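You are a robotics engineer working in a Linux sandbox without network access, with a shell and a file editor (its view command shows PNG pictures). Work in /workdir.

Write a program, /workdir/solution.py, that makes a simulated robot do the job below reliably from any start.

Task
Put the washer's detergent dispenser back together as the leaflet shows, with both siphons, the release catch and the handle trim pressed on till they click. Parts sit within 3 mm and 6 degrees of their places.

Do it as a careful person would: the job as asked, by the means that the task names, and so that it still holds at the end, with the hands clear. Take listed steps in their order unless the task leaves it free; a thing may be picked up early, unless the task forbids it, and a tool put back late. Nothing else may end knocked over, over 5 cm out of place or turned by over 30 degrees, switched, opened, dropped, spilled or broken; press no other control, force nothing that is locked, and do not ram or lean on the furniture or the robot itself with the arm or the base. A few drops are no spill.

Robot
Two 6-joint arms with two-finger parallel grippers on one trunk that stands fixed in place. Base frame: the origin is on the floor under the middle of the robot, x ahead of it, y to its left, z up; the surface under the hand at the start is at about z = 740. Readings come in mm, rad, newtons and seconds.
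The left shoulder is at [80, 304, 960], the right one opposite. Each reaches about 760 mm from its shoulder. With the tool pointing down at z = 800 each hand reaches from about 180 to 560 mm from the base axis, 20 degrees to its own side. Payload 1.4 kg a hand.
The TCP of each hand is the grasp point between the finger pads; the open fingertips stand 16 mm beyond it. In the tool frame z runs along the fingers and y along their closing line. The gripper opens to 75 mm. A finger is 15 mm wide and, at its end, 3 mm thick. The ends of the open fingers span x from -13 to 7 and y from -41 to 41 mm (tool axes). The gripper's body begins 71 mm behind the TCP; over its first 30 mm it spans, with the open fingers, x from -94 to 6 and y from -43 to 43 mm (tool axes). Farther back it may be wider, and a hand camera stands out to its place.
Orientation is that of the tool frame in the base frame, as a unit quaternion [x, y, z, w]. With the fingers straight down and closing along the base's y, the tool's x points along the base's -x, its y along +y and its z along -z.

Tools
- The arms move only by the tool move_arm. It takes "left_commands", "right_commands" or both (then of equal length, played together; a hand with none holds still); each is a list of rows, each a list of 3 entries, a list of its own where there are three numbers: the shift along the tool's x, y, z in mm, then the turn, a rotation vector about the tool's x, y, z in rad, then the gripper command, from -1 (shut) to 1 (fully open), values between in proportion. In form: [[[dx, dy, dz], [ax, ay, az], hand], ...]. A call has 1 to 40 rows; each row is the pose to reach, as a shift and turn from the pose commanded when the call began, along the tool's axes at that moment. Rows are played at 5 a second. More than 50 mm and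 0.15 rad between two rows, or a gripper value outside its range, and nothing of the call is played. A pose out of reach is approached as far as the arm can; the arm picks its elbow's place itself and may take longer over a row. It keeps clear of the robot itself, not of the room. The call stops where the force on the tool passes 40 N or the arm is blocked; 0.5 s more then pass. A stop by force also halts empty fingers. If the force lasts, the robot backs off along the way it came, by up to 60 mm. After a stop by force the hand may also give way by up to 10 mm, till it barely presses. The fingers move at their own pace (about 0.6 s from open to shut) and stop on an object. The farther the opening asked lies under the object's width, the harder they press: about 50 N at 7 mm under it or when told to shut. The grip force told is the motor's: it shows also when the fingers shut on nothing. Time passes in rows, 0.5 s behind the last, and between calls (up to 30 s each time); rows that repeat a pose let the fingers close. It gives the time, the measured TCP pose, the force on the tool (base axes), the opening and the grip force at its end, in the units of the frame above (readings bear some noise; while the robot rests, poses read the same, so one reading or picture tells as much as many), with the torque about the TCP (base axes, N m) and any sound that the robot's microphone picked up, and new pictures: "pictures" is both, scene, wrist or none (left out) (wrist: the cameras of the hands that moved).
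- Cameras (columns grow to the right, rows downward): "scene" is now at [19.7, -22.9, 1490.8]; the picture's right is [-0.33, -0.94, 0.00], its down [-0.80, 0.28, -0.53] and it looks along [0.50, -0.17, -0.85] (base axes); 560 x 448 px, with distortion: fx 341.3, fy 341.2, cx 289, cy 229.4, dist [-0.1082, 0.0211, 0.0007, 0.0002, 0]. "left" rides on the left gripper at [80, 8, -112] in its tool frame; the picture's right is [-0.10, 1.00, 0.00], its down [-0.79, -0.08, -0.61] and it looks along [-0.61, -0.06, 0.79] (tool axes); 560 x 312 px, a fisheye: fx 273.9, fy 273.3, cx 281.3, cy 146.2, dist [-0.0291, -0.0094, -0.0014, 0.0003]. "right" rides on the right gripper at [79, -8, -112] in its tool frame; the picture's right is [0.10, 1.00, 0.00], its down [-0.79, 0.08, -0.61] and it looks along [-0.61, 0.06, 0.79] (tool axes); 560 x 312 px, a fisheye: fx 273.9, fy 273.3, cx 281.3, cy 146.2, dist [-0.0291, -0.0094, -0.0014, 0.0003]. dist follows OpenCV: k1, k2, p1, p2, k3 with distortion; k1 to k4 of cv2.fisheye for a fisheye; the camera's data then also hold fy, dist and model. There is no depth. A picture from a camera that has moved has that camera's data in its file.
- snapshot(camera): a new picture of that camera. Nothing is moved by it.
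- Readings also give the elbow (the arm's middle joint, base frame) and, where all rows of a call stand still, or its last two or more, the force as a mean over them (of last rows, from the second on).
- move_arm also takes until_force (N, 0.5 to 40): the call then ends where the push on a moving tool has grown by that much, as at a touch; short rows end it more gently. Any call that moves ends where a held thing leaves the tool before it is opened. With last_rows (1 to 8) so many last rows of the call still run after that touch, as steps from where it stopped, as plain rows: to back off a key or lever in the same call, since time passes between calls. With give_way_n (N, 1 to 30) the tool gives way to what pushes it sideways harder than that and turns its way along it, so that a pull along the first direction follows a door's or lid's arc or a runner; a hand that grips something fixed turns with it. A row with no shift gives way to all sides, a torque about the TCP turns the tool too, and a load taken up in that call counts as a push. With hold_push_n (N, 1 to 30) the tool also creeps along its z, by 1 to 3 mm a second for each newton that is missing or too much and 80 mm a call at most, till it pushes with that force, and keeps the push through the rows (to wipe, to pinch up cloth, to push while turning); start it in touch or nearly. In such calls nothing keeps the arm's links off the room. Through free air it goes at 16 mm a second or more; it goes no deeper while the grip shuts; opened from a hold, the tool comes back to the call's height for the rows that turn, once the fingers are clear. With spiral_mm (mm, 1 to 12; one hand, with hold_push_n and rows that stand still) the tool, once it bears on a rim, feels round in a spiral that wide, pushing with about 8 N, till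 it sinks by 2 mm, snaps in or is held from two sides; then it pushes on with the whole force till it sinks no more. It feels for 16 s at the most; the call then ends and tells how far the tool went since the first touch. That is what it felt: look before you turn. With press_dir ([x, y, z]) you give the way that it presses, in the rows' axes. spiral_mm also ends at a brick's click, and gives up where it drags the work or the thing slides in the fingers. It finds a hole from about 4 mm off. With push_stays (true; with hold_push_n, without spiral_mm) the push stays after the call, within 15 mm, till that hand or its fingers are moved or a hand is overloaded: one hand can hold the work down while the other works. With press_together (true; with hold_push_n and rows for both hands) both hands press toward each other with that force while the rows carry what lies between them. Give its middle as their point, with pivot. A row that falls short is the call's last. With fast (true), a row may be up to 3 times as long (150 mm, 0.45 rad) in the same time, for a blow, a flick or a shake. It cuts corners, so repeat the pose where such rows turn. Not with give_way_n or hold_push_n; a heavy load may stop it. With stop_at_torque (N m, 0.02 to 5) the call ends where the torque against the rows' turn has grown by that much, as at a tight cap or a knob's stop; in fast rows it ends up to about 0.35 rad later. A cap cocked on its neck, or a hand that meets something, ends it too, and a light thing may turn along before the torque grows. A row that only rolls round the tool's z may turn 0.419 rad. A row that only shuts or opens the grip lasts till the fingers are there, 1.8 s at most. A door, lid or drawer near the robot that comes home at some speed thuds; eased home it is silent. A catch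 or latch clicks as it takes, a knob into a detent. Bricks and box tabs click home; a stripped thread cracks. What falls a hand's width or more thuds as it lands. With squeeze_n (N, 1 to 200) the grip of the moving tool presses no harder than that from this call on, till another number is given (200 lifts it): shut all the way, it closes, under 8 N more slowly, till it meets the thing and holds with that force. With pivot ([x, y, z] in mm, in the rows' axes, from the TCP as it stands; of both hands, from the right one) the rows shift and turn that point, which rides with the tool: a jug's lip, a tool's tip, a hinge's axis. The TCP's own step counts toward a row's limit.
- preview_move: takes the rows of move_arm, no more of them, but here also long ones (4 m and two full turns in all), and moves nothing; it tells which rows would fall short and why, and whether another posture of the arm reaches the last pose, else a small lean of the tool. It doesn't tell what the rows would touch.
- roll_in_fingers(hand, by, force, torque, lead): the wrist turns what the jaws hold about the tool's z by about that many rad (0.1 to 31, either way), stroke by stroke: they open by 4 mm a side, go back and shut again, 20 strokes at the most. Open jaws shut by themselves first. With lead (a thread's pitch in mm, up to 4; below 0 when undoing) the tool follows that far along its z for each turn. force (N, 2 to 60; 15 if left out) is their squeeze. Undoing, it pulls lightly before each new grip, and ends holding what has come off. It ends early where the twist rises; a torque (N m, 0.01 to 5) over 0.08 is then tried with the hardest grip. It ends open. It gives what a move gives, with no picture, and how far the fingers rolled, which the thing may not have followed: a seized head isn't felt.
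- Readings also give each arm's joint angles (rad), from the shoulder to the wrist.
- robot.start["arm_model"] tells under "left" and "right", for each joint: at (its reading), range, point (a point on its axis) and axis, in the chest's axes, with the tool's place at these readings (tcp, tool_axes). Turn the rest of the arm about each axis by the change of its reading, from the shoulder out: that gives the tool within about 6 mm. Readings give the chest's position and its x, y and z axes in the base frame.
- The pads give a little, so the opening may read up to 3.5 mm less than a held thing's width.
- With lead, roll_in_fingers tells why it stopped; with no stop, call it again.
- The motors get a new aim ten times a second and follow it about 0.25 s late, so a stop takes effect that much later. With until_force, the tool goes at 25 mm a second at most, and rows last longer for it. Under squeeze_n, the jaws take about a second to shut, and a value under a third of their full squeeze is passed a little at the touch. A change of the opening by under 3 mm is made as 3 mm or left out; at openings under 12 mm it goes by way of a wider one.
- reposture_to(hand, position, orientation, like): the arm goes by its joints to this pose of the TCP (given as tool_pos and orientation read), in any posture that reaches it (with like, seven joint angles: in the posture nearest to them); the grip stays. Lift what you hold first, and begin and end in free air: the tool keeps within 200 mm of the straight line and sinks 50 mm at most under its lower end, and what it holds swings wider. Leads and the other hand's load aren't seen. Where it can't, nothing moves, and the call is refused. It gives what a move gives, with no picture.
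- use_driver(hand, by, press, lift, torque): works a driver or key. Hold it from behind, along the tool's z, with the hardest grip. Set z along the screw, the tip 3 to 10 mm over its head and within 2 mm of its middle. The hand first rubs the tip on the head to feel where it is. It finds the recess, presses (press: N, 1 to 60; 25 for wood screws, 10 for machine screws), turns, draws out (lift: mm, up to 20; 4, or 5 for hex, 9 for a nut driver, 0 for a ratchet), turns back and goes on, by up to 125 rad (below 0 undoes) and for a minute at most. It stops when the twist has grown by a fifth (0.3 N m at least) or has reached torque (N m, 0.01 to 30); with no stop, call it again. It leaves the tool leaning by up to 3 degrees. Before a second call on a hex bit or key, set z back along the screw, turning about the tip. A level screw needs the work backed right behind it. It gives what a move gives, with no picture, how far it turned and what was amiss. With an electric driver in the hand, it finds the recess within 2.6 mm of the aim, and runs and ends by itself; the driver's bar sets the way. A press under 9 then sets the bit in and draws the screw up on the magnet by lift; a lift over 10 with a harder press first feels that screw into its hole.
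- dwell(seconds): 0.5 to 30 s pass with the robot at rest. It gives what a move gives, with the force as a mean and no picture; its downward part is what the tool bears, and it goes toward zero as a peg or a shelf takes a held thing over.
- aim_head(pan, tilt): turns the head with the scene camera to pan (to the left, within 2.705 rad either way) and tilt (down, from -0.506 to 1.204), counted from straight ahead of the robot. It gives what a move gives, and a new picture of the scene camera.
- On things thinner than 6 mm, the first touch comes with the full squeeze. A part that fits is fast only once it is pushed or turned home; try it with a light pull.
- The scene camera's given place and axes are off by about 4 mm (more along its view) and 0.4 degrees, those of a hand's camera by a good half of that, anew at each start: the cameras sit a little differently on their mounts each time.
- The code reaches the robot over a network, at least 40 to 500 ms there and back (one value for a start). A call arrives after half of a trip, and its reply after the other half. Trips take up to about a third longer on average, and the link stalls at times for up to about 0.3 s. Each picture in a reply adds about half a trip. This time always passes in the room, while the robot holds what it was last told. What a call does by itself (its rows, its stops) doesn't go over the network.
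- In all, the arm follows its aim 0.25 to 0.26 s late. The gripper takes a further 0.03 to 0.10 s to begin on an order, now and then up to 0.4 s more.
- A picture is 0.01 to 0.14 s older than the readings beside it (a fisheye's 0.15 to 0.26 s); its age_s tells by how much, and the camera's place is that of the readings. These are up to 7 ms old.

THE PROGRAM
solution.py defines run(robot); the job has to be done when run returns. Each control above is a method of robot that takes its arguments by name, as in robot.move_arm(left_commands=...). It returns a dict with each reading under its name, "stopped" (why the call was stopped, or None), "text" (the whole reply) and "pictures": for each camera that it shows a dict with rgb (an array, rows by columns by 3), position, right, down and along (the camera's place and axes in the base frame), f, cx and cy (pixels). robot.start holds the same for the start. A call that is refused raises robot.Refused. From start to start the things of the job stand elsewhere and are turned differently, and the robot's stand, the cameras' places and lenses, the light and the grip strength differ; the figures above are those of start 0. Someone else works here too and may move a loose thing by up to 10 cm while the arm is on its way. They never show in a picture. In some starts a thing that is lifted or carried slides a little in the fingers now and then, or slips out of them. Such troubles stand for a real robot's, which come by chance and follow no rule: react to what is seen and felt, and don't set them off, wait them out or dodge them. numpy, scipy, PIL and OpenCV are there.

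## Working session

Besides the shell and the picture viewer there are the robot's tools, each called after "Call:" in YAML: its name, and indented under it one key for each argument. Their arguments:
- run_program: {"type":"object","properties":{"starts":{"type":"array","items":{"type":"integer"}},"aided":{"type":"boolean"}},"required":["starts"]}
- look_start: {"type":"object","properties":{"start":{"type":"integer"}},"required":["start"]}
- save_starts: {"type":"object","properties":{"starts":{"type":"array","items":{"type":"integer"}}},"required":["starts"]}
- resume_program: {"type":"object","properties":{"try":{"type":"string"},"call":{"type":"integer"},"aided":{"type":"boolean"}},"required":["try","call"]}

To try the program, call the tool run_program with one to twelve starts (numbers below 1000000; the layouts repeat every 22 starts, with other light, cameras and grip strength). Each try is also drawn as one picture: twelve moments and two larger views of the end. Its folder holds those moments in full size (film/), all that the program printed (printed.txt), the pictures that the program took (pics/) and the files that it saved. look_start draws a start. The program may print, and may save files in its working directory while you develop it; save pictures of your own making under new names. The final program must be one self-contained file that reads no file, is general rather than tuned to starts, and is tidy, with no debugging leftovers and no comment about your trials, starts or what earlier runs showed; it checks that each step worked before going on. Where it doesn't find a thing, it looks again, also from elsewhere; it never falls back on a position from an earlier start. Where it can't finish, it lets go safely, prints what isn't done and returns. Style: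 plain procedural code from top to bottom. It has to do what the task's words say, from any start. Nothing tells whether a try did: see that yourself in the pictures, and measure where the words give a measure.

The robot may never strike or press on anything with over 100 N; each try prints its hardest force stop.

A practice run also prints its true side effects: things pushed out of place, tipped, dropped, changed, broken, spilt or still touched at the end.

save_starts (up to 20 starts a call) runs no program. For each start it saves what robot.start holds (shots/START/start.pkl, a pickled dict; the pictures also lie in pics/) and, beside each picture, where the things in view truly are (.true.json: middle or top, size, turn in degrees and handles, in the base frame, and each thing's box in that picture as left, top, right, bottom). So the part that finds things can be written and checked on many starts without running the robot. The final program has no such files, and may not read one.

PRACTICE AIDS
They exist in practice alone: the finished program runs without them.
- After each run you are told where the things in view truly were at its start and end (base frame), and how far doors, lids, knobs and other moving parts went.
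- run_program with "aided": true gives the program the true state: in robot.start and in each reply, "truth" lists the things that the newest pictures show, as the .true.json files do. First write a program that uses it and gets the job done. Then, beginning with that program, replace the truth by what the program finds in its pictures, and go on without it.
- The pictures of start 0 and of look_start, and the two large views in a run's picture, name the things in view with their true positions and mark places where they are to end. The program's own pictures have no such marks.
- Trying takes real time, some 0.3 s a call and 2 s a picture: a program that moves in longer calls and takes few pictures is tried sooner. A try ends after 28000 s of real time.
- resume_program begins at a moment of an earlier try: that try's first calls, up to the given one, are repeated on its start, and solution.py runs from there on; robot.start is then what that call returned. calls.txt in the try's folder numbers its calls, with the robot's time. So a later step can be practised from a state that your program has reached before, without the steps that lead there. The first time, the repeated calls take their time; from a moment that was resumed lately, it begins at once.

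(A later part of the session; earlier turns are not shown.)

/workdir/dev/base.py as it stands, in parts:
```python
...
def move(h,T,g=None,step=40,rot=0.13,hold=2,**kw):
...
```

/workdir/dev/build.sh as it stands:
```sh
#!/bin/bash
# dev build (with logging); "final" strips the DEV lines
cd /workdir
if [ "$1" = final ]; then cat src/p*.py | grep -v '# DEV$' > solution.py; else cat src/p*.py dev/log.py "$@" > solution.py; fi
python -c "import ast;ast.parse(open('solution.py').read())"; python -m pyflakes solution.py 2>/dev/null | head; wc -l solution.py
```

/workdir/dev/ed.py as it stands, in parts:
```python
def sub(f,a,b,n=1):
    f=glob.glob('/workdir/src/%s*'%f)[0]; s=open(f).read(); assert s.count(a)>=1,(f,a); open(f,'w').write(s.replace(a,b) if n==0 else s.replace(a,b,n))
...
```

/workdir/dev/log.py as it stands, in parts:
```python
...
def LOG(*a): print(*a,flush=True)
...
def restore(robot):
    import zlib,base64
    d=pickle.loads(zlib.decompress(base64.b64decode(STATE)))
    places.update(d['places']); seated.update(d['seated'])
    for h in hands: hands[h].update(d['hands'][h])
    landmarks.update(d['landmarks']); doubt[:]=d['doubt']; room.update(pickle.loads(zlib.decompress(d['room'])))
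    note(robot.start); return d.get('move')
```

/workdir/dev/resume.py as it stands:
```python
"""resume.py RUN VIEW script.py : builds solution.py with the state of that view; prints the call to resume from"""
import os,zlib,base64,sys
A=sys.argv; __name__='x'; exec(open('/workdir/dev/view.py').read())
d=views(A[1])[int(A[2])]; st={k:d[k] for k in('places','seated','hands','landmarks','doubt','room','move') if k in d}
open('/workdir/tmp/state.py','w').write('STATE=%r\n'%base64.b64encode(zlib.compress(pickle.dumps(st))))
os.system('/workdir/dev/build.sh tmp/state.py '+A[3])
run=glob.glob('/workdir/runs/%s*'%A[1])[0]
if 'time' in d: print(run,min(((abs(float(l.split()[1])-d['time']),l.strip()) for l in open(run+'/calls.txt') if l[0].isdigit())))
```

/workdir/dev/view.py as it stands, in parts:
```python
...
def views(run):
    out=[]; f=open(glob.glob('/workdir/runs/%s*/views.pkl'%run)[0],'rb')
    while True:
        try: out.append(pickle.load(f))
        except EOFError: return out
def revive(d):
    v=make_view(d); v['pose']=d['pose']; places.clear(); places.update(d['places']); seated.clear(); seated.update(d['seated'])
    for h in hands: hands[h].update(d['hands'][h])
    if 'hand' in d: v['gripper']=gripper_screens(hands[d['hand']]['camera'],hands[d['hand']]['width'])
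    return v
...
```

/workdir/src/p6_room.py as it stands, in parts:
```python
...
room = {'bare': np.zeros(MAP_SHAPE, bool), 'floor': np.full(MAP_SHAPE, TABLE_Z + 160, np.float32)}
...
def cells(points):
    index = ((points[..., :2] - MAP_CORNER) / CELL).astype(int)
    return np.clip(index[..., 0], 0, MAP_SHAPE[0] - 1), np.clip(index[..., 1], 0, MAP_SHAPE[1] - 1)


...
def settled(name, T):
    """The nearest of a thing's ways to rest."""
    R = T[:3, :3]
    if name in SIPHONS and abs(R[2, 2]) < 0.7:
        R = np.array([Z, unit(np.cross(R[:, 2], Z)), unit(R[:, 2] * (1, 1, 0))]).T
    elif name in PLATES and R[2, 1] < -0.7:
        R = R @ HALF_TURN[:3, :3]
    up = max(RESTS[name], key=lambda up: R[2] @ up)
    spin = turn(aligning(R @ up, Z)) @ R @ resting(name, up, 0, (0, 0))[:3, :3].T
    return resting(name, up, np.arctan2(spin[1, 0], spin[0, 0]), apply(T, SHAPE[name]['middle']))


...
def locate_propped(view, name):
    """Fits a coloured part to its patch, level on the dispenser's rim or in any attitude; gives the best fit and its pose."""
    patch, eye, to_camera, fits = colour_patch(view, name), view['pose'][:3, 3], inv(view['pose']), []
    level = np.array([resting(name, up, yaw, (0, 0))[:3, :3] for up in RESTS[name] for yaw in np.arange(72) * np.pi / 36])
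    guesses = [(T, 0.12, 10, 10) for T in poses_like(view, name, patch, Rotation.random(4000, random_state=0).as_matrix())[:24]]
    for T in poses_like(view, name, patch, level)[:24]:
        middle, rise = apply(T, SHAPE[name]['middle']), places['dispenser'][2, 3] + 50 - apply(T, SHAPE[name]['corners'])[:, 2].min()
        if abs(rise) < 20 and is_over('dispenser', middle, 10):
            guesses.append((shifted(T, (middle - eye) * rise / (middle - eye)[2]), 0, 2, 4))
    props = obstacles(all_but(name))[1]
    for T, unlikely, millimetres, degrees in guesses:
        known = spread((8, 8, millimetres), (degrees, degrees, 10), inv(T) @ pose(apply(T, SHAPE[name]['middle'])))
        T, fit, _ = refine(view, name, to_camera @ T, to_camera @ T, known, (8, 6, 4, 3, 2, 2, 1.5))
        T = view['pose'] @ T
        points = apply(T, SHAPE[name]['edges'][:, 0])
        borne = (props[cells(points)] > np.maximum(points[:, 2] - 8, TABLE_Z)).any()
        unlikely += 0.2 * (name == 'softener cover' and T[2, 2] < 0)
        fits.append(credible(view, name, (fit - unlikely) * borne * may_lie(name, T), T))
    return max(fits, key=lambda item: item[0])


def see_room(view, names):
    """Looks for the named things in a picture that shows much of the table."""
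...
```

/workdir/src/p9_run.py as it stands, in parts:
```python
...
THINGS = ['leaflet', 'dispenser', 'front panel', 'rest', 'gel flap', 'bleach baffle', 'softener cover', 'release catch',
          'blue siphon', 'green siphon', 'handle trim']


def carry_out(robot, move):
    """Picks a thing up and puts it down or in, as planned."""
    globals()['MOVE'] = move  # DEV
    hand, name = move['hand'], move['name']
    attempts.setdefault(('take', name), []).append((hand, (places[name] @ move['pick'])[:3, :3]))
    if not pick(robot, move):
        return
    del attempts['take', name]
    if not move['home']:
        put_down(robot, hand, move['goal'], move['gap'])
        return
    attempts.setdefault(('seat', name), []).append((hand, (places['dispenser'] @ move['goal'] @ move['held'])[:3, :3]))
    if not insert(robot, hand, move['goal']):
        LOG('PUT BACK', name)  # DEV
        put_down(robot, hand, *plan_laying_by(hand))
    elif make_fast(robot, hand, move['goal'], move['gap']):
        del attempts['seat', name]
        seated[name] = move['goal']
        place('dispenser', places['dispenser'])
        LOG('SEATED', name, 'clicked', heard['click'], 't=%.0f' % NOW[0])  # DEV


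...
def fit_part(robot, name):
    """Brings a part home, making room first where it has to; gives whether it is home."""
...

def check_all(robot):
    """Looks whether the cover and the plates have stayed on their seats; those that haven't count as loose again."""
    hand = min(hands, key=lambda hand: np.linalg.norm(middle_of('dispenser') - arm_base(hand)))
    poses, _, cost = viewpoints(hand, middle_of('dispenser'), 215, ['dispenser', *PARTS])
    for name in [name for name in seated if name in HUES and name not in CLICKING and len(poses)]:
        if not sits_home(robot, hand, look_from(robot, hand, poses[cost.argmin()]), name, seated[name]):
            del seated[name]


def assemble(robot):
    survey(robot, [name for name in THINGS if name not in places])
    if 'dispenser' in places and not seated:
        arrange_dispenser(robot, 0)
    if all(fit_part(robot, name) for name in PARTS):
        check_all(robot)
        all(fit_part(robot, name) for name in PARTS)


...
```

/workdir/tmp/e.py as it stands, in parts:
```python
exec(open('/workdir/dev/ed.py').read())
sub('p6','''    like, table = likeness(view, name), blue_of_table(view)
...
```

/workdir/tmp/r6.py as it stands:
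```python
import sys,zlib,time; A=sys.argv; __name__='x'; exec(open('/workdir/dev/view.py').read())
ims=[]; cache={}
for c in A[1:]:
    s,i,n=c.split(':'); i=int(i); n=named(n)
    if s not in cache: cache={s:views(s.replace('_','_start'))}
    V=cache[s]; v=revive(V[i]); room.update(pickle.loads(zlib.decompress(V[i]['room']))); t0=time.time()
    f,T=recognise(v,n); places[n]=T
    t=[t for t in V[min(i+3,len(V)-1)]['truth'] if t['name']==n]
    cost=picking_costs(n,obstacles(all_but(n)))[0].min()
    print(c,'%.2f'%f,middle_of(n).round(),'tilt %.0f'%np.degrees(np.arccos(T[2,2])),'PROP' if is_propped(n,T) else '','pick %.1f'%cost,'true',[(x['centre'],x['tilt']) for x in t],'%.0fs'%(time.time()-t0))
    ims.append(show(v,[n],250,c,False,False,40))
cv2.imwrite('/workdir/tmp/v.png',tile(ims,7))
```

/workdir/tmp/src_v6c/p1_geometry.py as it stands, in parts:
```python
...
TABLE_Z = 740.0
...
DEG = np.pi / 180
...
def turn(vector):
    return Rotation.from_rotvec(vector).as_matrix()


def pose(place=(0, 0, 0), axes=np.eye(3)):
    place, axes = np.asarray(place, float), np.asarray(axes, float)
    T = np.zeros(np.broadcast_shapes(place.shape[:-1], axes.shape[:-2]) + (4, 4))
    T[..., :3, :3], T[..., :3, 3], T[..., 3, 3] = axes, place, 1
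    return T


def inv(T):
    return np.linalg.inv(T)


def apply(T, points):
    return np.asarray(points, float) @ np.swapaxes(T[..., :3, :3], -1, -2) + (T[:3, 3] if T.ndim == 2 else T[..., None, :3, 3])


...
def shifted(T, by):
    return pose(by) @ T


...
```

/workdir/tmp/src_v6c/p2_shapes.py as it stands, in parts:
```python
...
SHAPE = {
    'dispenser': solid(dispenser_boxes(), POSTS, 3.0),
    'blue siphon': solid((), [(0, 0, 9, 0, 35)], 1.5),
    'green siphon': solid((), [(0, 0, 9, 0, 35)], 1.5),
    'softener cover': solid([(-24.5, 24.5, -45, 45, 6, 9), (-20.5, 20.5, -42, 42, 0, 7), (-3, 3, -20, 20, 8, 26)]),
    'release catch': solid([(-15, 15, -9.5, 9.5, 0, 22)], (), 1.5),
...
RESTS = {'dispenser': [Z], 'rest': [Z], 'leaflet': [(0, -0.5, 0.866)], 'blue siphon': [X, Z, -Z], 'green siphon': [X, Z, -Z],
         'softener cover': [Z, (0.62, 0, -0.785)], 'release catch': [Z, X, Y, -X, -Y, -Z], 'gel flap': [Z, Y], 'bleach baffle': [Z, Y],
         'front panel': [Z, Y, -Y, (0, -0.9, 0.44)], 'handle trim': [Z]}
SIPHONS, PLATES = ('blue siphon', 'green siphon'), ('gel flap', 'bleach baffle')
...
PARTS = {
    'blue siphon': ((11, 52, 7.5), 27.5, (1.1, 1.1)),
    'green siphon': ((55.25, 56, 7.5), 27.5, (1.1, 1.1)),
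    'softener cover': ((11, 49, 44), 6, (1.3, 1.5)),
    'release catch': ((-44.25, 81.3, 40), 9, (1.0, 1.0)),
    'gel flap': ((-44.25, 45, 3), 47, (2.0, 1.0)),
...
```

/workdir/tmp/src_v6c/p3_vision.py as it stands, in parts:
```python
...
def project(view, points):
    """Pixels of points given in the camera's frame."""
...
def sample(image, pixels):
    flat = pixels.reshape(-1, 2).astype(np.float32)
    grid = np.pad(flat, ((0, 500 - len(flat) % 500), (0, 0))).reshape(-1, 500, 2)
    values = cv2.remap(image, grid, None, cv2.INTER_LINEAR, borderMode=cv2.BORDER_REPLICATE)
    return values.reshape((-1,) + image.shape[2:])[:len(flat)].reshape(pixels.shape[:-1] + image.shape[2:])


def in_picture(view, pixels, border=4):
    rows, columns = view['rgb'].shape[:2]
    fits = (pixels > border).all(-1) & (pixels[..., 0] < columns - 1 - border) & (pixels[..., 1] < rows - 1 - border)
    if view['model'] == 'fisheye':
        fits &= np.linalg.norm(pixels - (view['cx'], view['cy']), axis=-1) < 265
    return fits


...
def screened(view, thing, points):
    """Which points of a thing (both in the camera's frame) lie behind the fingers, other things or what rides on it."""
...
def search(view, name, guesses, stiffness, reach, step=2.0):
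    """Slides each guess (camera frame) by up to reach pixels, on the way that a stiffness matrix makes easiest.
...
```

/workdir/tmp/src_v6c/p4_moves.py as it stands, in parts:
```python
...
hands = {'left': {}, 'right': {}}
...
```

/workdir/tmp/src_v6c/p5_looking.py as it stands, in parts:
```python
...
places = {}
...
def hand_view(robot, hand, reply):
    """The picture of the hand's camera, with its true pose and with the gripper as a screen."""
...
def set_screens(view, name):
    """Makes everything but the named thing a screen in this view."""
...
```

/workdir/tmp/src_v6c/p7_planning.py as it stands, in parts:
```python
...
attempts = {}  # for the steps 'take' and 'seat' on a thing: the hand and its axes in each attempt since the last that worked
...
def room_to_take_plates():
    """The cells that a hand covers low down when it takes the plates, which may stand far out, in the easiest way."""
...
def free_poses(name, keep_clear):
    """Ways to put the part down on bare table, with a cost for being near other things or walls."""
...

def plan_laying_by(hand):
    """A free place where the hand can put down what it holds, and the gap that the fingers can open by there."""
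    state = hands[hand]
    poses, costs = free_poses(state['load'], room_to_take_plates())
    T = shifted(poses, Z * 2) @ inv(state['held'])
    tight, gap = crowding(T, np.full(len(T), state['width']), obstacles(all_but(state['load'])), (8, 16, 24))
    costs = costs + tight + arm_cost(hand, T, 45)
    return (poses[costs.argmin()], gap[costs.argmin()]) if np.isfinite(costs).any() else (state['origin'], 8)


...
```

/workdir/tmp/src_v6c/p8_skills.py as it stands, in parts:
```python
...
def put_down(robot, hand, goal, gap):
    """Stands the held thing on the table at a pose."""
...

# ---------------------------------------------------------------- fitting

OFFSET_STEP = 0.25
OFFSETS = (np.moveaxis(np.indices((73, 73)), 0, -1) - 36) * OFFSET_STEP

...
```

```bash
cd /workdir && cat tmp/t2.py; cat tmp/mv.py | head -30; grep -n -A14 '#200 \|#201 ' runs/034_start290/printed.txt | cut -c1-200 | head -40; grep -n 'shut' runs/034_start290/printed.txt | tail -16 | cut -c1-80;  grep -n 'shut' runs/034_start293/printed.txt | tail -16 | cut -c1-80
```

```text
import sys,zlib,time; A=sys.argv; __name__='x'; exec(open('/workdir/dev/view.py').read())
V=views('034_start287')
for i in (124,):
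  v=revive(V[i]); room.update(pickle.loads(zlib.decompress(V[i]['room']))); n='gel flap'; print(V[i]['tag'],middle_of(n))
  for ex in ((),('bleach baffle',),('front panel',),('bleach baffle','front panel')):
    print(ex,picking_costs(n,obstacles(all_but(n,*ex)))[0].min())
# seam profile
n='handle trim'
for run in ('034_start290','034_start293','032_start265','032_start284'):
    V=views(run)
    for i,d in enumerate(V):
        if d['tag']=='lifted' and d['hands'][d['hand']]['load']==n and i<480:
            v=revive(d); set_screens(v,n); T=inv(v['pose'])@places[n]
            pts=np.array([[(x,y,15) for y in np.arange(-5,5.1,1)] for x in np.arange(-50,51,2.)]); seen=apply(T,pts.reshape(-1,3)); px=project(v,seen)
            ok=(~screened(v,T,seen)&in_picture(v,px)).reshape(pts.shape[:2]).all(1); val=sample(v['log'].mean(2),px).reshape(pts.shape[:2])[ok]
            print(run[-3:],i,'%.1f'%d['hands'][d['hand']]['width'],ok.sum(),(np.abs(np.diff(val,axis=1)).mean(0)*100).round().astype(int))
import sys; A=sys.argv; __name__='x'; exec(open('/workdir/dev/view.py').read())
# mv.py size cols RUN:idx,idx:name[%*!] ...
ims=[]; cache={}
for a in A[3:]:
    run,idx,spec=a.split(':'); raw=spec.endswith('!'); spec=spec.rstrip('!'); full=spec.endswith('*'); pad=45 if spec.endswith('%') else 14; spec=spec.rstrip('*%')
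    if run not in cache: cache={run:views(run.replace('_','_start'))}
    for i in idx.split(','):
        v=revive(cache[run][int(i)]); ims.append(show(v,[named(k) for k in spec.split('+')],int(A[1]),'%s %s %s'%(run,i,v['tag']),raw,full,pad))
cv2.imwrite('/workdir/tmp/v.png',tile(ims,int(A[2])))
358:#200 FORCED DROP handle trim row 11/31 height 104 [ 297.2 -244.7  844.9] [0. 0. 1.] thud
359-PUT BACK handle trim
360-LOST handle trim 0.0
361:#201 inspect handle trim right 0.55 [ 292.4 -224.   746.1] [-0. -0.  1.]
362-#202 inspect handle trim right 0.77 [ 284.3 -239.7  746.2] [0. 0. 1.]
363-#203 plan handle trim 2.0 right w16+24 lean 10->10 skew 0 roll -41->48 m 0.54 0.88 to SEAT up [0. 0. 1.] yaw 69 gap 9
364-  pick 0.62 [ 4.2  0.3 49.8][-0.2 -0.   0.6] anchor [-0.2  0.2 -0.4]
365-#204   pick 0.62 [ 6.8  2.3 19.1][-0.1 -0.1 -0.4] anchor [-2.5 -2.3 -0.7]
366-#205   pick 0.69 [-4.4 -0.7 -0.8][ 0.1 -0.1 -0.1] anchor [-0.3  1.6 -0.2]
367-#206   pick 0.51 [ 2.5 -0.8 -0.1][ 0.1  0.1 -0.3] anchor [-1.2 -1.  -0.6]
368-#207   pick 0.55 [-2.5  0.4  0.2][ 0.  -0.   0.3] anchor [-0.5  1.3 -0.3]
369-#208   shut 13.2 [-2.2 -0.   0.1][-0. -0. -0.]
370-    slid? 0.31 0.49 [np.int64(47), np.int64(47)] [-0.  -0.   1.2][ 0.1 -0.1  0.1]
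371-    slid? 0.31 0.54 [np.int64(47), np.int64(47)] [0.5 0.2 2.7][-0.  -1.9  0.4]
372-  lifted 0.31 13.2 [-2.2 -0.   0.1][-0. -0. -0.]
373-#209     slid? 0.39 0.55 [np.int64(47), np.int64(47)] [0.  0.  1.2][0.1 0.  0.4]
374-    slid? 0.39 0.64 [np.int64(47), np.int64(47)] [1.1 0.2 3.3][ 0.1 -2.   0.6]
375-  ins 0.98 0.39 [-0.4 -2.8 37. ] [-0.   0.2 -0.2] hand 13.2 [-0.  0.  0.][ 0. -0. -0.]
334:#188   shut 15.4 [-0.6 -0.  -1.5][-0.   0.1  0. ]
356:#199   shut 15.1 [ 0.1 -0.  -0.6][-0.  -0.3  0. ]
369:#208   shut 13.2 [-2.2 -0.   0.1][-0. -0. -0.]
513:#251   shut 13.2 [-0.8 -0.  -1.3][-0.  -0.2  0. ]
676:#299   shut 13.2 [-0.6  0.   1.1][ 0.  -0.2 -0. ]
844:#349   shut 13.0 [ 0.9  0.  -0.6][ 0. -0. -0.]
1017:#404   shut 13.2 [-0.2 -0.  -1. ][-0. -0. -0.]
1171:#449   shut 13.0 [ 2.9 -0.   1.9][-0.   0.3  0. ]
1311:#497   shut 13.2 [ 0.4 -0.  -1.6][-0.  -0.2  0. ]
1474:#545   shut 13.2 [-1.2 -0.  -0. ][-0.  -0.1 -0. ]
1640:#596   shut 13.2 [-0.9  0.  -1.2][ 0.   0.1 -0. ]
1811:#647   shut 13.0 [-0.4  0.  -0.9][ 0. -0. -0.]
1936:#698   shut 13.2 [ 0.9  0.  -0.8][0.  0.3 0. ]
1947:#706   shut 13.0 [1.2 0.  0.5][0. 0. 0.]
2120:#766   shut 13.2 [ 0.1 -0.  -0.8][-0.   0.3  0. ]
2308:#828   shut 13.2 [-1.9 -0.  -1.9][-0.  -0.4 -0. ]
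325:#197   shut 15.6 [1.7 0.  1.6][0.  0.5 0. ]
338:#205   shut 13.2 [ 1.5 -0.  -0.1][-0.   0.3  0. ]
517:#262   shut 13.2 [ 1.2 -0.  -2.1][-0.  -0.2  0. ]
679:#318   shut 13.0 [-0.3  0.  -0.7][ 0. -0. -0.]
852:#380   shut 13.0 [ 1.  -0.   1.2][-0.  0. -0.]
968:#431   shut 13.1 [ 0.2  0.  -0.5][0.  0.1 0. ]
1205:#518   shut 13.0 [-0.4 -0.  -0.3][-0.   0.3 -0. ]
1333:#570   shut 13.1 [ 0.2  0.  -0.8][ 0.  0. -0.]
1564:#655   shut 13.0 [-0.2  0.  -1.1][ 0.  0. -0.]
1692:#708   shut 13.0 [-0.1 -0.  -0.4][-0.   0.1 -0. ]
1841:#762   shut 13.0 [-2.2 -0.  -1.2][-0.  0. -0.]
2038:#847   shut 13.1 [ 1.1 -0.  -1. ][-0.  -0.1 -0. ]
2170:#903   shut 13.1 [-1.1  0.  -0.3][ 0.  -0.2 -0. ]
2326:#960   shut 13.0 [-1.5 -0.  -1.6][-0.  0. -0.]
2337:#967   shut 13.2 [-0.6 -0.  -0.1][-0.   0.2 -0. ]
2487:#1027   shut 13.0 [-1.3 -0.  -0.5][-0.   0.1 -0. ]
```

```bash
cd /workdir && python - <<'E'
import re,glob
w=[]
for f in sorted(glob.glob('runs/03[0-4]_*/printed.txt')+glob.glob('runs/02[789]_*/printed.txt')):
    cur=None
    for l in open(f):
        m=re.search(r'plan (\w+ \w+) ',l)
        if m and m.group(1)!='drag': cur=m.group(1)
        m=re.search(r'shut ([\d.]+)',l)
        if m and cur=='handle trim': w.append((f.split('/')[1],float(m.group(1))))
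import collections
d=collections.defaultdict(list)
for k,v in w: d[k].append(v)
print({k.replace('_start','_'):v[:5] for k,v in d.items()})
E
```

```text
{'027_199': [15.0, 6.1, 15.3], '027_202': [15.1, 6.3, 14.9], '027_204': [15.5], '027_206': [15.1], '027_211': [15.1, 6.1, 15.1], '027_215': [15.4], '028_220': [15.1], '028_223': [15.5, 15.2], '028_227': [15.1], '028_229': [15.1, 6.1, 15.1], '028_230': [15.4], '028_231': [15.0], '028_232': [15.2, 15.2], '028_236': [15.2, 6.1, 15.2], '028_238': [15.1], '028_239': [14.9], '028_241': [15.0, 15.3], '029_243': [15.2, 5.9, 15.2, 15.2], '029_244': [15.2, 17.8], '029_245': [15.2, 15.2], '029_246': [15.2, 6.1, 15.2, 15.2, 0.0], '029_248': [15.4, 15.4], '029_250': [15.2, 12.9], '029_255': [15.2, 23.2, 3.1], '029_256': [15.2, 15.5], '029_257': [15.0], '032_265': [15.1, 6.1, 15.1], '032_266': [15.1], '032_268': [15.1, 6.0, 14.8], '032_269': [15.0, 15.0], '032_270': [15.6], '032_272': [15.1], '032_277': [15.2], '032_278': [15.0], '032_279': [15.0], '032_281': [15.5], '032_282': [15.2], '032_284': [15.1, 6.1, 15.1], '034_287': [15.1, 6.0, 15.1, 15.1], '034_289': [15.5, 15.2], '034_290': [15.1, 6.2, 15.1, 13.2, 13.2], '034_293': [15.6, 13.2, 13.2, 13.0, 13.0], '034_295': [15.3, 6.3], '034_296': [15.0], '034_298': [15.3, 15.3], '034_302': [15.2, 5.9]}
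```

```bash
cd /workdir && python tmp/mv.py 420 4 '034_290:202,203,205,209:trim!' '034_293:200,201,202,206:trim!' && python tmp/t2.py 2>&1 | tail -22
```

```text
() inf
('bleach baffle',) 0.586976
('front panel',) inf
('bleach baffle', 'front panel') 0.586976
290 10 15.1 51 [8 6 4 2 1 2 3 2 1 2]
290 200 15.1 51 [2 2 3 2 2 3 3 4 6 7]
290 209 13.2 30 [ 2  2  2  3 10 35 27 23 12 13]
290 252 13.2 33 [ 8  9 14 32 13 13  2  4  4  3]
290 300 13.2 33 [ 2  3  4  2 13  9 33 19 13  7]
290 350 13.0 30 [ 9  8  5  5  6 28 12 20 13 12]
290 405 13.2 33 [ 1  1  1  2 15 18 25 15  5 11]
290 450 13.0 25 [20  4  6  6  8 12 32 30 54  8]
293 198 15.6 46 [2 2 2 2 2 2 2 4 5 5]
293 206 13.2 16 [ 5  2  3  2 10 17 42 40 30 17]
293 263 13.1 28 [ 7  3  2  2  2 16 22 51 22  9]
293 319 13.0 31 [ 5  2  2  2  2 23 19 43 17  8]
293 381 13.0 13 [ 7 17 40 19 36  3  4  3  4  5]
293 432 13.0 34 [ 3  2  2  2  3  9 12 18  4  7]
265 17 15.1 51 [8 9 6 4 3 4 4 3 3 4]
265 177 15.1 51 [3 4 3 4 3 3 4 6 7 8]
284 17 15.1 51 [3 3 3 2 2 1 2 4 6 7]
284 174 15.1 51 [6 6 5 3 2 2 4 3 4 4]
```

View /workdir/tmp/v.png

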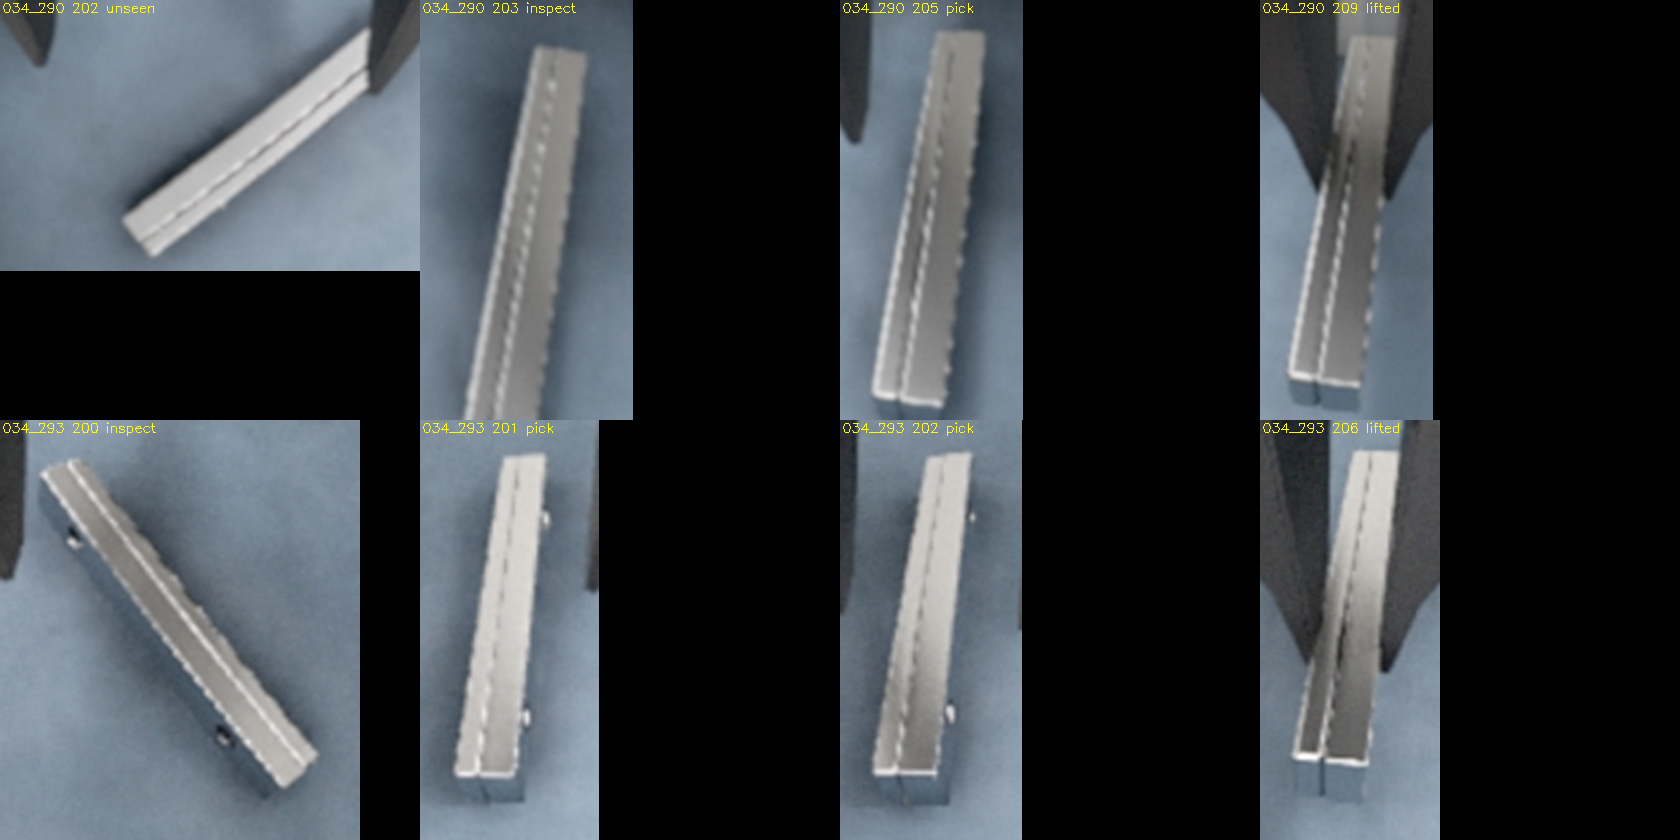

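```bash
cd /workdir && cp -r src tmp/src_v6d && cat dev/ed.py && cat > tmp/e1.py <<'E'
exec(open('/workdir/dev/ed.py').read())
sub('p7','''def plan_laying_by(hand):
    """A free place where the hand can put down what it holds, and the gap that the fingers can open by there."""
    state = hands[hand]
    poses, costs = free_poses(state['load'], room_to_take_plates())
    T = shifted(poses, Z * 2) @ inv(state['held'])
''','''def plan_laying_by(hand, tilt=0):
    """A free place where the hand can put down what it holds, at a tilt about its x, and the gap that the fingers can open by."""
    state = hands[hand]
    poses, costs = free_poses(state['load'], room_to_take_plates())
    poses = shifted(poses @ pose(axes=turn(X * tilt)), Z * abs(np.sin(tilt)) * SHAPE[state['load']]['size'][1] / 2)
    T = shifted(poses, Z * (2 + 6 * abs(tilt))) @ inv(state['held'])
''')
sub('p8','''

# ---------------------------------------------------------------- fitting
''','''

def roll_trim(robot, hand):
    """Lays the held trim down so far tilted that it tips onto its next face: the one farther from the seam along its side."""
    view = hand_view(robot, hand, {})
    set_screens(view, 'handle trim')
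    T = inv(view['pose']) @ places['handle trim']
    points = apply(T, [(x, y, 15) for x in range(-50, 51, 2) for y in range(-5, 6)])
    pixels = project(view, points)
    in_sight = (in_picture(view, pixels) & ~screened(view, T, points)).reshape(-1, 11).all(1)
    streaks = np.abs(np.diff(sample(view['log'].mean(2), pixels).reshape(-1, 11)))[in_sight].sum(0)
    LOG('ROLL', hands[hand]['width'], streaks)  # DEV
    put_down(robot, hand, *plan_laying_by(hand, np.copysign(55 * DEG, streaks @ np.arange(-4.5, 5))))
    attempts.pop(('seat', 'handle trim'), None)


# ---------------------------------------------------------------- fitting
''')
sub('p9','''    if not move['home']:
''','''    if name == 'handle trim' and (hands[hand]['width'] < TRIM_ON_SIDE or len(attempts.get(('seat', name), ())) > 1):
        roll_trim(robot, hand)
        return
    if not move['home']:
''')
sub('p9','''          'blue siphon', 'green siphon', 'handle trim']
''','''          'blue siphon', 'green siphon', 'handle trim']
LEAFLET_STEPS = [SIPHONS, ['softener cover'], ['release catch'], PLATES, ['front panel'], ['handle trim']]
TRIM_ON_SIDE = 14.1  # the trim is 14 mm high and 16 mm wide, so the fingers open by less than this only if it lies on its side
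''')
sub('p9','''def check_all(robot):''','''def fit_step(robot, names):
    """Does one step of the leaflet, in which a part that can't be had yet waits for the other; gives whether it is done."""
    return any([fit_part(robot, name) for name in names]) and all(fit_part(robot, name) for name in names)


def check_all(robot):''')
sub('p9','''    if all(fit_part(robot, name) for name in PARTS):
        check_all(robot)
        all(fit_part(robot, name) for name in PARTS)
''','''    if all(fit_step(robot, names) for names in LEAFLET_STEPS):
        check_all(robot)
        for name in PARTS:
            fit_part(robot, name)
''')
sub('p6',"""        borne = (props[cells(points)] > np.maximum(points[:, 2] - 8, TABLE_Z)).any()
""","""        borne = (props[cells(points)] > np.maximum(points[:, 2] - 8, TABLE_Z)).any() and points[:, 2].min() > TABLE_Z - 8
""")
sub('p6',"""    elif name in PLATES and R[2, 1] < -0.7:""","""    elif name in PLATES and R[2, :2].min() < -0.7:""")
sub('p2',"""'release catch': [Z, X, Y, -X, -Y, -Z], 'gel flap': [Z, Y], 'bleach baffle': [Z, Y],
         'front panel': [Z, Y, -Y, (0, -0.9, 0.44)], 'handle trim': [Z]}""","""'release catch': [Z, X, Y, -X, -Y, -Z], 'gel flap': [Z, Y, X],
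         'bleach baffle': [Z, Y, X], 'front panel': [Z, Y, -Y, (0, -0.9, 0.44)], 'handle trim': [Z]}""")
E
python tmp/e1.py && dev/build.sh && grep -n 'FORCED' -A32 runs/034_start293/printed.txt | grep -A30 'DROP bleach' | cut -c1-150; grep -n 'FORCED' -A22 runs/034_start302/printed.txt | tail -24 | cut -c1-150
```

```text
def sub(f,a,b,n=1):
    f=glob.glob('/workdir/src/%s*'%f)[0]; s=open(f).read(); assert s.count(a)>=1,(f,a); open(f,'w').write(s.replace(a,b) if n==0 else s.replace(a,b,n))
def between(f,a,b,new):
    f=glob.glob('/workdir/src/%s*'%f)[0]; s=open(f).read(); i=s.index(a); j=s.index(b,i) if b else len(s); open(f,'w').write(s[:i]+new+s[j:])
import glob
2211 solution.py
284:#165 FORCED DROP bleach baffle row 5/40 height 130 [513.8 320.5 870.3] [-0.  0.  1.] None
285-PUT BACK bleach baffle
286-LOST bleach baffle 0.0
287-#166 inspect bleach baffle left 0.17 [456.  192.9 772.6] [ 0. -0.  1.]
288-#167 inspect bleach baffle left 0.45 [487.  181.6 743.9] [-0.  1.  0.]
289-#168 room bleach baffle 0.66 [477.3 190.7 742. ]
290-#169 inspect bleach baffle left 0.64 [468.8 196.3 772.3] [ 0. -0.  1.]
291-#170 inspect bleach baffle left 0.48 [485.6 184.7 742.3] [-0.  1.  0.]
292-#171 inspect bleach baffle left 0.29 [468.3 175.1 772.5] [-0. -0.  1.]
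293-#172 room bleach baffle 0.67 [477.1 190.7 742. ]
294-#173 inspect bleach baffle left 0.30 [459.1 164.1 772.5] [-0. -0.  1.]
295-#174 inspect bleach baffle left 0.21 [459.5 185.5 741.9] [ 0.  1. -0.]
296-#175 room bleach baffle 0.64 [461.3 172.6 772.5]
297-#176 inspect bleach baffle left 0.15 [443.4 194.6 772.6] [0. 0. 1.]
298-#177 inspect bleach baffle left 0.25 [462.8 172.7 772.6] [0. 0. 1.]
299-#178 RESULT bleach baffle FAILED dropped [([466.0, 187.0, 762.0], 80.0, 90)] t=1104
300-inspect front panel left 0.91 [341.8 289.7 776.6] [-0. -0.  1.]
301-#179 plan front panel 0.8 left w16+24 lean 10->10 skew 0 roll 71->0 m 0.81 0.29 to SEAT up [0. 0. 1.] yaw 29 gap 9
302-  pick 0.90 [ 2.7 -3.1 48.4][ 0.6 -0.7 -0.2] anchor [ 2.6 -0.   0.2]
303-#180   pick 0.87 [ 1.5  2.1 19.9][-0.6  0.   0.4] anchor [2.5 0.3 0.2]
304-#181   pick 0.83 [-1.2  0.4  2. ][-0.   0.1  0.2] anchor [2.5 1.  0.1]
305-#182   pick 0.80 [-1.4  0.2 -1.2][-0.1  0.2 -0.4] anchor [2.  1.3 0. ]
306-#183   pick 0.85 [ 1.1 -1.8  0.6][0.3 0.1 0. ] anchor [2.3 1.  0.2]
307-#184   shut 15.4 [ 0.3 -0.  -0.4][-0.   0.1 -0. ]
308-  lifted 0.94 15.4 [ 0.6 -0.2  0.6][ 0.2 -0.4 -0.1]
309-#185   ins 0.96 0.87 [-6.8 -2.5 42.4] [-0.   2.   0.4] hand 15.4 [ 0.3 -0.2  0.7][ 0.1 -0.3 -0. ]
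310-#186   ins 0.95 0.93 [ 1.6 -7.8 29.1] [-0.1 -0.6 -0. ] hand 15.4 [ 0.2 -0.3  0.9][ 0.3 -0.5 -0.1]
311-#187   ins 0.96 0.93 [ 0.6 -6.1 31.8] [ 0.1 -0.4 -0.6] hand 15.4 [ 0.3 -0.3  0.9][ 0.2 -0.5 -0.1]
312-#188   ins 0.97 0.94 [ 0.4  1.  28.2] [-0.  -0.3 -0. ] hand 15.4 [ 0.3 -0.3  1. ][ 0.2 -0.5 -0.1]
313-#189   tap [0. 0.] [-0.1  1.2 12.4] level 20.0
314-  ins 0.96 0.77 [ 1.3  0.9 -1. ] [ 0.1 -0.2  0. ] hand 15.4 [ 0.3 -0.1  0.5][ 0.1 -0.1  0. ]
--
253:#151 FORCED DROP bleach baffle row 10/24 height 99 [455.2  47.3 839.2] [ 0. -0.  1.] thud
254-PUT BACK bleach baffle
255-LOST bleach baffle 0.0
256-#152 inspect bleach baffle left 0.79 [477.9 -49.5 713.3] [-0.5  0.2 -0.8]
257-#153 Traceback (most recent call last):
258-  File "<frozen runpy>", line 203, in _run_module_as_main
259-  File "<frozen runpy>", line 88, in _run_code
262-  File "solution.py", line 2141, in run
263-    assemble(robot)
264-    ~~~~~~~~^^^^^^^
265-  File "solution.py", line 2213, in assemble
266-    ok=fit_part(robot,name)
267-  File "solution.py", line 2095, in fit_part
268-    if name in seated or not ('dispenser' in places or find(robot, 'dispenser')) or not find(robot, name):
269-                                                                                        ~~~~^^^^^^^^^^^^^
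270-  File "solution.py", line 1695, in find
271-    elif inspect(robot, name):
272-         ~~~~~~~^^^^^^^^^^^^^
273-  File "solution.py", line 1654, in inspect
274-    return inspect(robot, name, rounds - 1)
275-  File "solution.py", line 1634, in inspect
```

```bash
cd /workdir && python tmp/r6.py 034_293:167:baffle 034_293:168:baffle 034_293:170:baffle 034_293:171:baffle 034_293:174:baffle 034_302:153:baffle 034_296:170:baffle; python - <<'E'
import sys,zlib; __name__='x'; exec(open('/workdir/dev/view.py').read())
V=views('034_start302'); print([(i,d['tag']) for i,d in enumerate(V)][150:], [t for t in V[-1]['truth'] if 'baffle' in t['name']])
V=views('034_start293')
for i in (169,172,175):
    v=revive(V[i]); room.update(pickle.loads(zlib.decompress(V[i]['room']))); places.pop('bleach baffle'); print(V[i]['tag']); see_room(v,['bleach baffle']); print(places['bleach baffle'].round(2))
E
python dev/resume.py 034_start290 203 /dev/null; python dev/resume.py 034_start293 200 /dev/null;  python dev/resume.py 034_start293 166 /dev/null
```

```text
034_293:167:baffle 0.95 [468. 184. 760.] tilt 90  pick 0.0 true [([466.0, 187.0, 762.0], 90)] 2s
034_293:168:baffle 0.91 [470. 187. 761.] tilt 90  pick 0.0 true [([466.0, 187.0, 762.0], 90)] 2s
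034_293:170:baffle 0.62 [469. 196. 772.] tilt 0  pick 0.0 true [([466.0, 187.0, 762.0], 90)] 2s
034_293:171:baffle 0.92 [468. 186. 761.] tilt 90  pick 0.0 true [([466.0, 187.0, 762.0], 90)] 2s
034_293:174:baffle 1.00 [466. 186. 760.] tilt 90  pick 0.0 true [([466.0, 187.0, 762.0], 90)] 2s
034_302:153:baffle 0.85 [477. -47. 712.] tilt 147 PROP pick inf true [([446.0, 1.0, 759.0], 90)] 0s
034_296:170:baffle 0.90 [274.  29. 754.] tilt 104 PROP pick inf true [([302.0, -7.0, 776.0], 20)] 0s
[(150, 'pick'), (151, 'lifted'), (152, 'put'), (153, 'inspect')] [{'name': 'bleach baffle', 'centre': [446.0, 1.0, 759.0], 'size': [38.0, 4.0, 65.0], 'yaw': 20.0, 'tilt': 90, 'foot_top_z': [740.0, 778.0]}]
survey
room bleach baffle 0.96 [471.95 184.95 759.  ]
[[ -0.     0.95   0.32 461.64]
 [ -0.    -0.32   0.95 154.13]
 [  1.     0.     0.   759.  ]
 [  0.     0.     0.     1.  ]]
unseen
room bleach baffle 0.87 [470.71 188.36 759.  ]
[[ -0.     0.95   0.3  461.05]
 [ -0.    -0.3    0.95 157.33]
 [  1.     0.     0.   759.  ]
 [  0.     0.     0.     1.  ]]
unseen
room bleach baffle 0.99 [466.84 186.4  759.  ]
[[ -0.     0.96   0.29 457.27]
 [ -0.    -0.29   0.96 155.35]
 [  1.     0.     0.   759.  ]
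 [  0.     0.     0.     1.  ]]
2212 solution.py
/workdir/runs/034_start290 (0.0, '406 1184.2 s move_arm')
2212 solution.py
/workdir/runs/034_start293 (0.0, '391 1200.9 s move_arm')
2212 solution.py
/workdir/runs/034_start293 (0.0, '339 1013.4 s move_arm')
```

View /workdir/tmp/v.png

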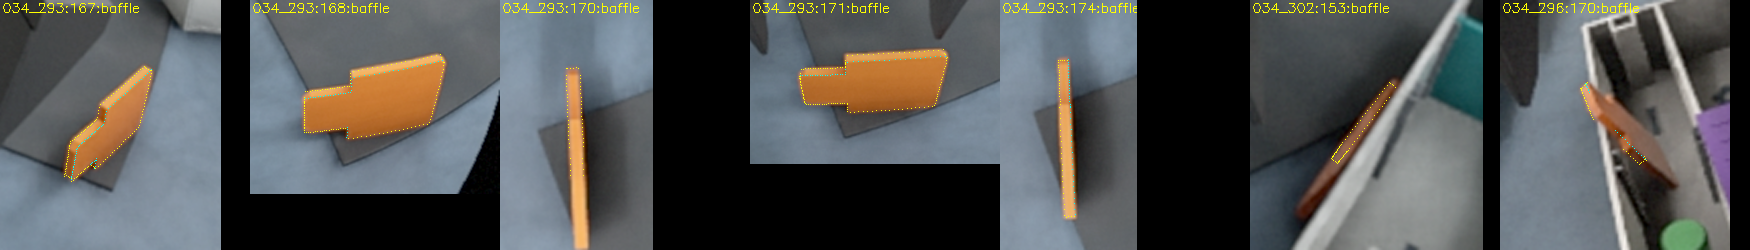

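```bash
cd /workdir && cat > dev/r3.py <<'E'

def run(robot):
    m=restore(robot)
    LOG('RESULT',fit_part(robot,m['name']),[(t['name'],t['centre'],t['yaw'],t.get('tilt')) for t in TRUTH if t['name'] in (m['name'],'detergent dispenser')])
    LOG('t=%.0f' % NOW[0],'\n'+'.'*2500)
E
python dev/resume.py 034_start290 203 dev/r3.py
```

```text
2217 solution.py
/workdir/runs/034_start290 (0.0, '406 1184.2 s move_arm')
```

Call:
resume_program:
  try: "034_start290"
  call: 406
  aided: true

```text
start 290: the program ran to its end; ended at 1293 s after 51 calls; force stops 0; side effects: none; picture: runs/035_start290/film.png
truly, at the start (base frame, mm): detergent dispenser middle [582.0, -5.0, 768.0], turned -84.0 degrees; gel flap middle [433.0, 278.0, 779.0], turned -82.0 degrees; bleach baffle middle [447.0, 178.0, 779.0], turned -82.0 degrees; softener cover middle [639.0, -288.0, 753.0], turned 117.0 degrees; front panel middle [597.0, 282.0, 780.0], turned 24.0 degrees; blue siphon middle [436.0, -276.0, 749.0], turned -160.0 degrees; green siphon middle [511.0, -207.0, 749.0], turned 104.0 degrees; release catch middle [402.0, 85.0, 751.0], turned 24.0 degrees; handle trim middle [407.0, -167.0, 747.0], turned -101.0 degrees; slotted rest middle [480.0, 233.0, 750.0], turned -82.0 degrees
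truly, at the end (base frame, mm): detergent dispenser middle [370.0, -40.0, 767.0], turned -20.0 degrees; gel flap middle [345.0, 18.0, 778.0], turned 160.0 degrees; bleach baffle middle [426.0, -48.0, 779.0], turned 159.0 degrees; softener cover middle [397.0, 2.0, 799.0], turned -21.0 degrees; front panel middle [336.0, -131.0, 779.0], turned -20.0 degrees; blue siphon middle [399.0, 5.0, 767.0], turned 1.0 degrees; green siphon middle [442.0, -6.0, 767.0], turned 164.0 degrees; release catch middle [357.0, 52.0, 793.0], turned -20.0 degrees; handle trim middle [333.0, -138.0, 815.0], turned 159.0 degrees; drying mat middle [572.0, -6.0, 741.0], turned -84.0 degrees; slotted rest middle [479.0, 233.0, 750.0], turned -82.0 degrees
........................................................................................................................................................................................................................................................................................................................................................................................................................................................................................................................................................................................................................................................................................................................................................................................................................................................................................................................................................................................................................................................................................................................................................................................................................................................................................................................................................................................................................................................................................................................................................................................................................................................................................................................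...........................................................................................................................................................................................................................................................................................................................................................................................................................................................................................................................................................................................................................................................................................................................................................................................................................................................................
```

```bash
cd /workdir; grep -v '^\.\.\.' runs/035_start290/printed.txt | cut -c1-190 | head -70
```

```text
inspect handle trim right 0.89 [ 281.6 -241.4  746.2] [-0.  0.  1.]
#0 plan handle trim 1.3 right w16+24 lean 9->10 skew 0 roll -41->48 m 0.53 0.88 to SEAT up [-0. -0.  1.] yaw -110 gap 9
  pick 0.74 [ 4.5 -1.4 49.6][ 0.1  0.2 -0.7] anchor [ 1.4  0.6 -0.1]
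#1   pick 0.64 [ 4.2  1.1 17.8][ 0.2 -0.3  0.8] anchor [-0.5 -1.3 -0.2]
#2   pick 0.49 [ 0.1 -1.   0.5][-0.   0.1 -0.3] anchor [ 0.9 -1.6 -0.2]
#3   shut 13.2 [-0.2  0.   0.4][0.  0.1 0. ]
    slid? 0.55 0.61 [np.int64(47), np.int64(47)] [ 0.2 -0.5  0.5][ 0.1 -0.4 -0.2]
    slid? 0.55 0.73 [np.int64(47), np.int64(47)] [ 0.4 -0.4  1.2][ 0.1 -1.4 -0.1]
    SLID
  lifted 0.73 13.2 [ 0.2 -0.4  1.6][ 0.1 -1.3 -0.1]
#4 ROLL 13.2 [2.4 2.1 9.8 2.9 8.8 1.  0.4 0.5 0.5 0.7]
    slid? 0.65 0.70 [np.int64(47), np.int64(48)] [-0.  -0.  -0.3][0.1 0.  0.5]
  over spot 0.65 13.2 [-0.   0.1 -0.2][0.  0.1 0.3]
#5   down [ 1.8 -1.2 -3.1][-0.8  0.  -0.5]
#6 inspect handle trim right 0.81 [ 335.2 -326.1  746.9] [ 0. -0.  1.]
#7 plan handle trim 1.0 right w16+24 lean 0->0 skew 0 roll -6->45 m 0.93 0.74 to SEAT up [0. 0. 1.] yaw 69 gap 9
  pick 0.97 [-3.6 -3.3 48. ][ 0.1 -0.4  0.5] anchor [ 1.5 -1.9  0.1]
#8   pick 0.86 [ 4.6  0.4 20.7][-0.   0.6 -0. ] anchor [ 1.3 -1.4  0. ]
#9   pick 0.77 [-0.9  0.6  0.3][ 0.1 -0.3 -0. ] anchor [ 1.2 -0.6  0.1]
#10   shut 15.1 [-0.7 -0.   0.2][-0.  -0.3  0. ]
    slid? 0.67 0.67 [np.int64(50), np.int64(50)] [0.1 0.2 0.3][0.  0.  0.2]
  lifted 0.67 15.1 [-0.6  0.2  0.5][-0.  -0.2  0.1]
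#11     slid? 0.64 0.73 [np.int64(50), np.int64(50)] [-0.2  0.1 -0.1][-0.   0.4  0.1]
  ins 0.98 0.64 [ 1.3 -1.1 35.2] [ 0.2 -0.1 -0.1] hand 15.1 [0.  0.2 0.1][-0.   0.2  0.1]
#12     slid? 0.38 0.52 [np.int64(50), np.int64(50)] [-1.  -0.2 -2.9][ 0.1 -0.4  0.2]
    slid? 0.38 0.27 [np.int64(50), np.int64(50)] [-0.  -0.3 -1. ][-0.   9.6 -0.9]
  ins 0.98 0.38 [-0.7  2.2 16. ] [-0.1  0.1  0.1] hand 15.1 [0.  0.2 0.1][-0.   0.2  0.1]
#13     slid? 0.37 0.50 [np.int64(51), np.int64(50)] [-1.1 -0.5 -3.8][ 0.2 -0.6  0.2]
    slid? 0.37 0.53 [np.int64(51), np.int64(50)] [-0.6 -0.2 -1.4][ 0.   5.2 -0.4]
  ins 0.97 0.37 [-0.1  0.4 12.4] [-0.1  0.1 -0.1] hand 15.1 [0.  0.2 0.1][-0.   0.2  0.1]
#14   tap [0. 0.] [-0.  1.  0.] level 5.0
  ins 0.90 0.35 [-0.6  1.8  1.4] [-0.8 -0.7 -0.2] hand 15.1 [0.  0.2 0.1][-0.   0.2  0.1]
#15 #16   press 5 [ 0.1 -0.2  4.3] [ 1.4 -1.7 -0.1] False
  press 8 [ 0.1 -1.2  7.5] [ 0.  -0.9 -0.5] False
  press 10 [ 0.9  1.2 10.5] [-0.3 -4.7 -1.2] False
  press 12 [-0.6  0.1 12.2] [ 0.2 -4.2 -1.3] False
  press 15 [ 1.5  2.1 15.1] [-1.1 -4.9 -1.6] False
  press 18 [ 0.  -0.6 16.7] [-0.2 -5.  -2. ] False
   >> heard: snap [ 0.4 -1.5 19.4] t=1288
  press 20 [ 0.4 -1.5 19.4] [-1.5 -3.5 -2.7] True
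  home? handle trim 0.55 [ 0.3 -1.3  0. ][ 0.  0. -0.]
#17 SEATED handle trim clicked True t=1293
RESULT True [('detergent dispenser', [370.0, -40.0, 767.0], -20.0, 1), ('handle trim', [333.0, -138.0, 815.0], 159.0, 2)]
t=1293 
```

```bash
cd /workdir && cat > dev/r4.py <<'E'

def run(robot):
    m=restore(robot)
    plain=plan_laying_by; used=[]
    def wrong(hand,tilt=0):
        if tilt and not used: used.append(1); LOG('WRONG WAY'); return plain(hand,-tilt)
        return plain(hand,tilt)
    globals()['plan_laying_by']=wrong
    LOG('RESULT',fit_part(robot,m['name']),[(t['name'],t['centre'],t['yaw'],t.get('tilt')) for t in TRUTH if t['name'] in (m['name'],'detergent dispenser')])
    LOG('t=%.0f' % NOW[0],'\n'+'.'*2500)
E
python dev/resume.py 034_start293 200 dev/r4.py
```

```text
2222 solution.py
/workdir/runs/034_start293 (0.0, '391 1200.9 s move_arm')
```

Call:
resume_program:
  try: "034_start293"
  call: 391
  aided: true

```text
start 293: the program ran to its end; ended at 1953 s after 333 calls; force stops 0; side effects: none; picture: runs/036_start293/film.png
truly, at the start (base frame, mm): detergent dispenser middle [580.0, 100.0, 768.0], turned -90.0 degrees; gel flap middle [535.0, 427.0, 779.0], turned -104.0 degrees; bleach baffle middle [512.0, 329.0, 779.0], turned -104.0 degrees; softener cover middle [607.0, -80.0, 753.0], turned -105.0 degrees; front panel middle [344.0, 288.0, 776.0], turned 71.0 degrees; blue siphon middle [380.0, 10.0, 749.0], turned 17.0 degrees; green siphon middle [364.0, 78.0, 749.0], turned -30.0 degrees; release catch middle [409.0, 139.0, 751.0], turned -176.0 degrees; handle trim middle [669.0, -241.0, 747.0], turned -66.0 degrees; slotted rest middle [562.0, 369.0, 750.0], turned -104.0 degrees; drying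 mat middle [570.0, 100.0, 741.0], turned -90.0 degrees
truly, at the end (base frame, mm): detergent dispenser middle [399.0, -79.0, 767.0], turned -61.0 degrees; gel flap middle [417.0, -18.0, 779.0], turned -61.0 degrees; bleach baffle middle [466.0, 187.0, 762.0], turned 80.0 degrees; softener cover middle [447.0, -65.0, 799.0], turned -61.0 degrees; front panel middle [313.0, -125.0, 778.0], turned -61.0 degrees; blue siphon middle [450.0, -63.0, 767.0], turned -13.0 degrees; green siphon middle [475.0, -100.0, 767.0], turned -92.0 degrees; release catch middle [448.0, -1.0, 794.0], turned 119.0 degrees; handle trim middle [306.0, -129.0, 814.0], turned 119.0 degrees; drying mat middle [570.0, 100.0, 741.0], turned -90.0 degrees
........................................................................................................................................................................................................................................................................................................................................................................................................................................................................................................................................................................................................................................................................................................................................................................................................................................................................................................................................................................................................................................................................................................................................................................................................................................................................................................................................................................................................................................................................................................................................................................................................................................................................................................................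...........................................................................................................................................................................................................................................................................................................................................................................................................................................................................................................................................................................................................................................................................................................................................................................................................................................................................
```

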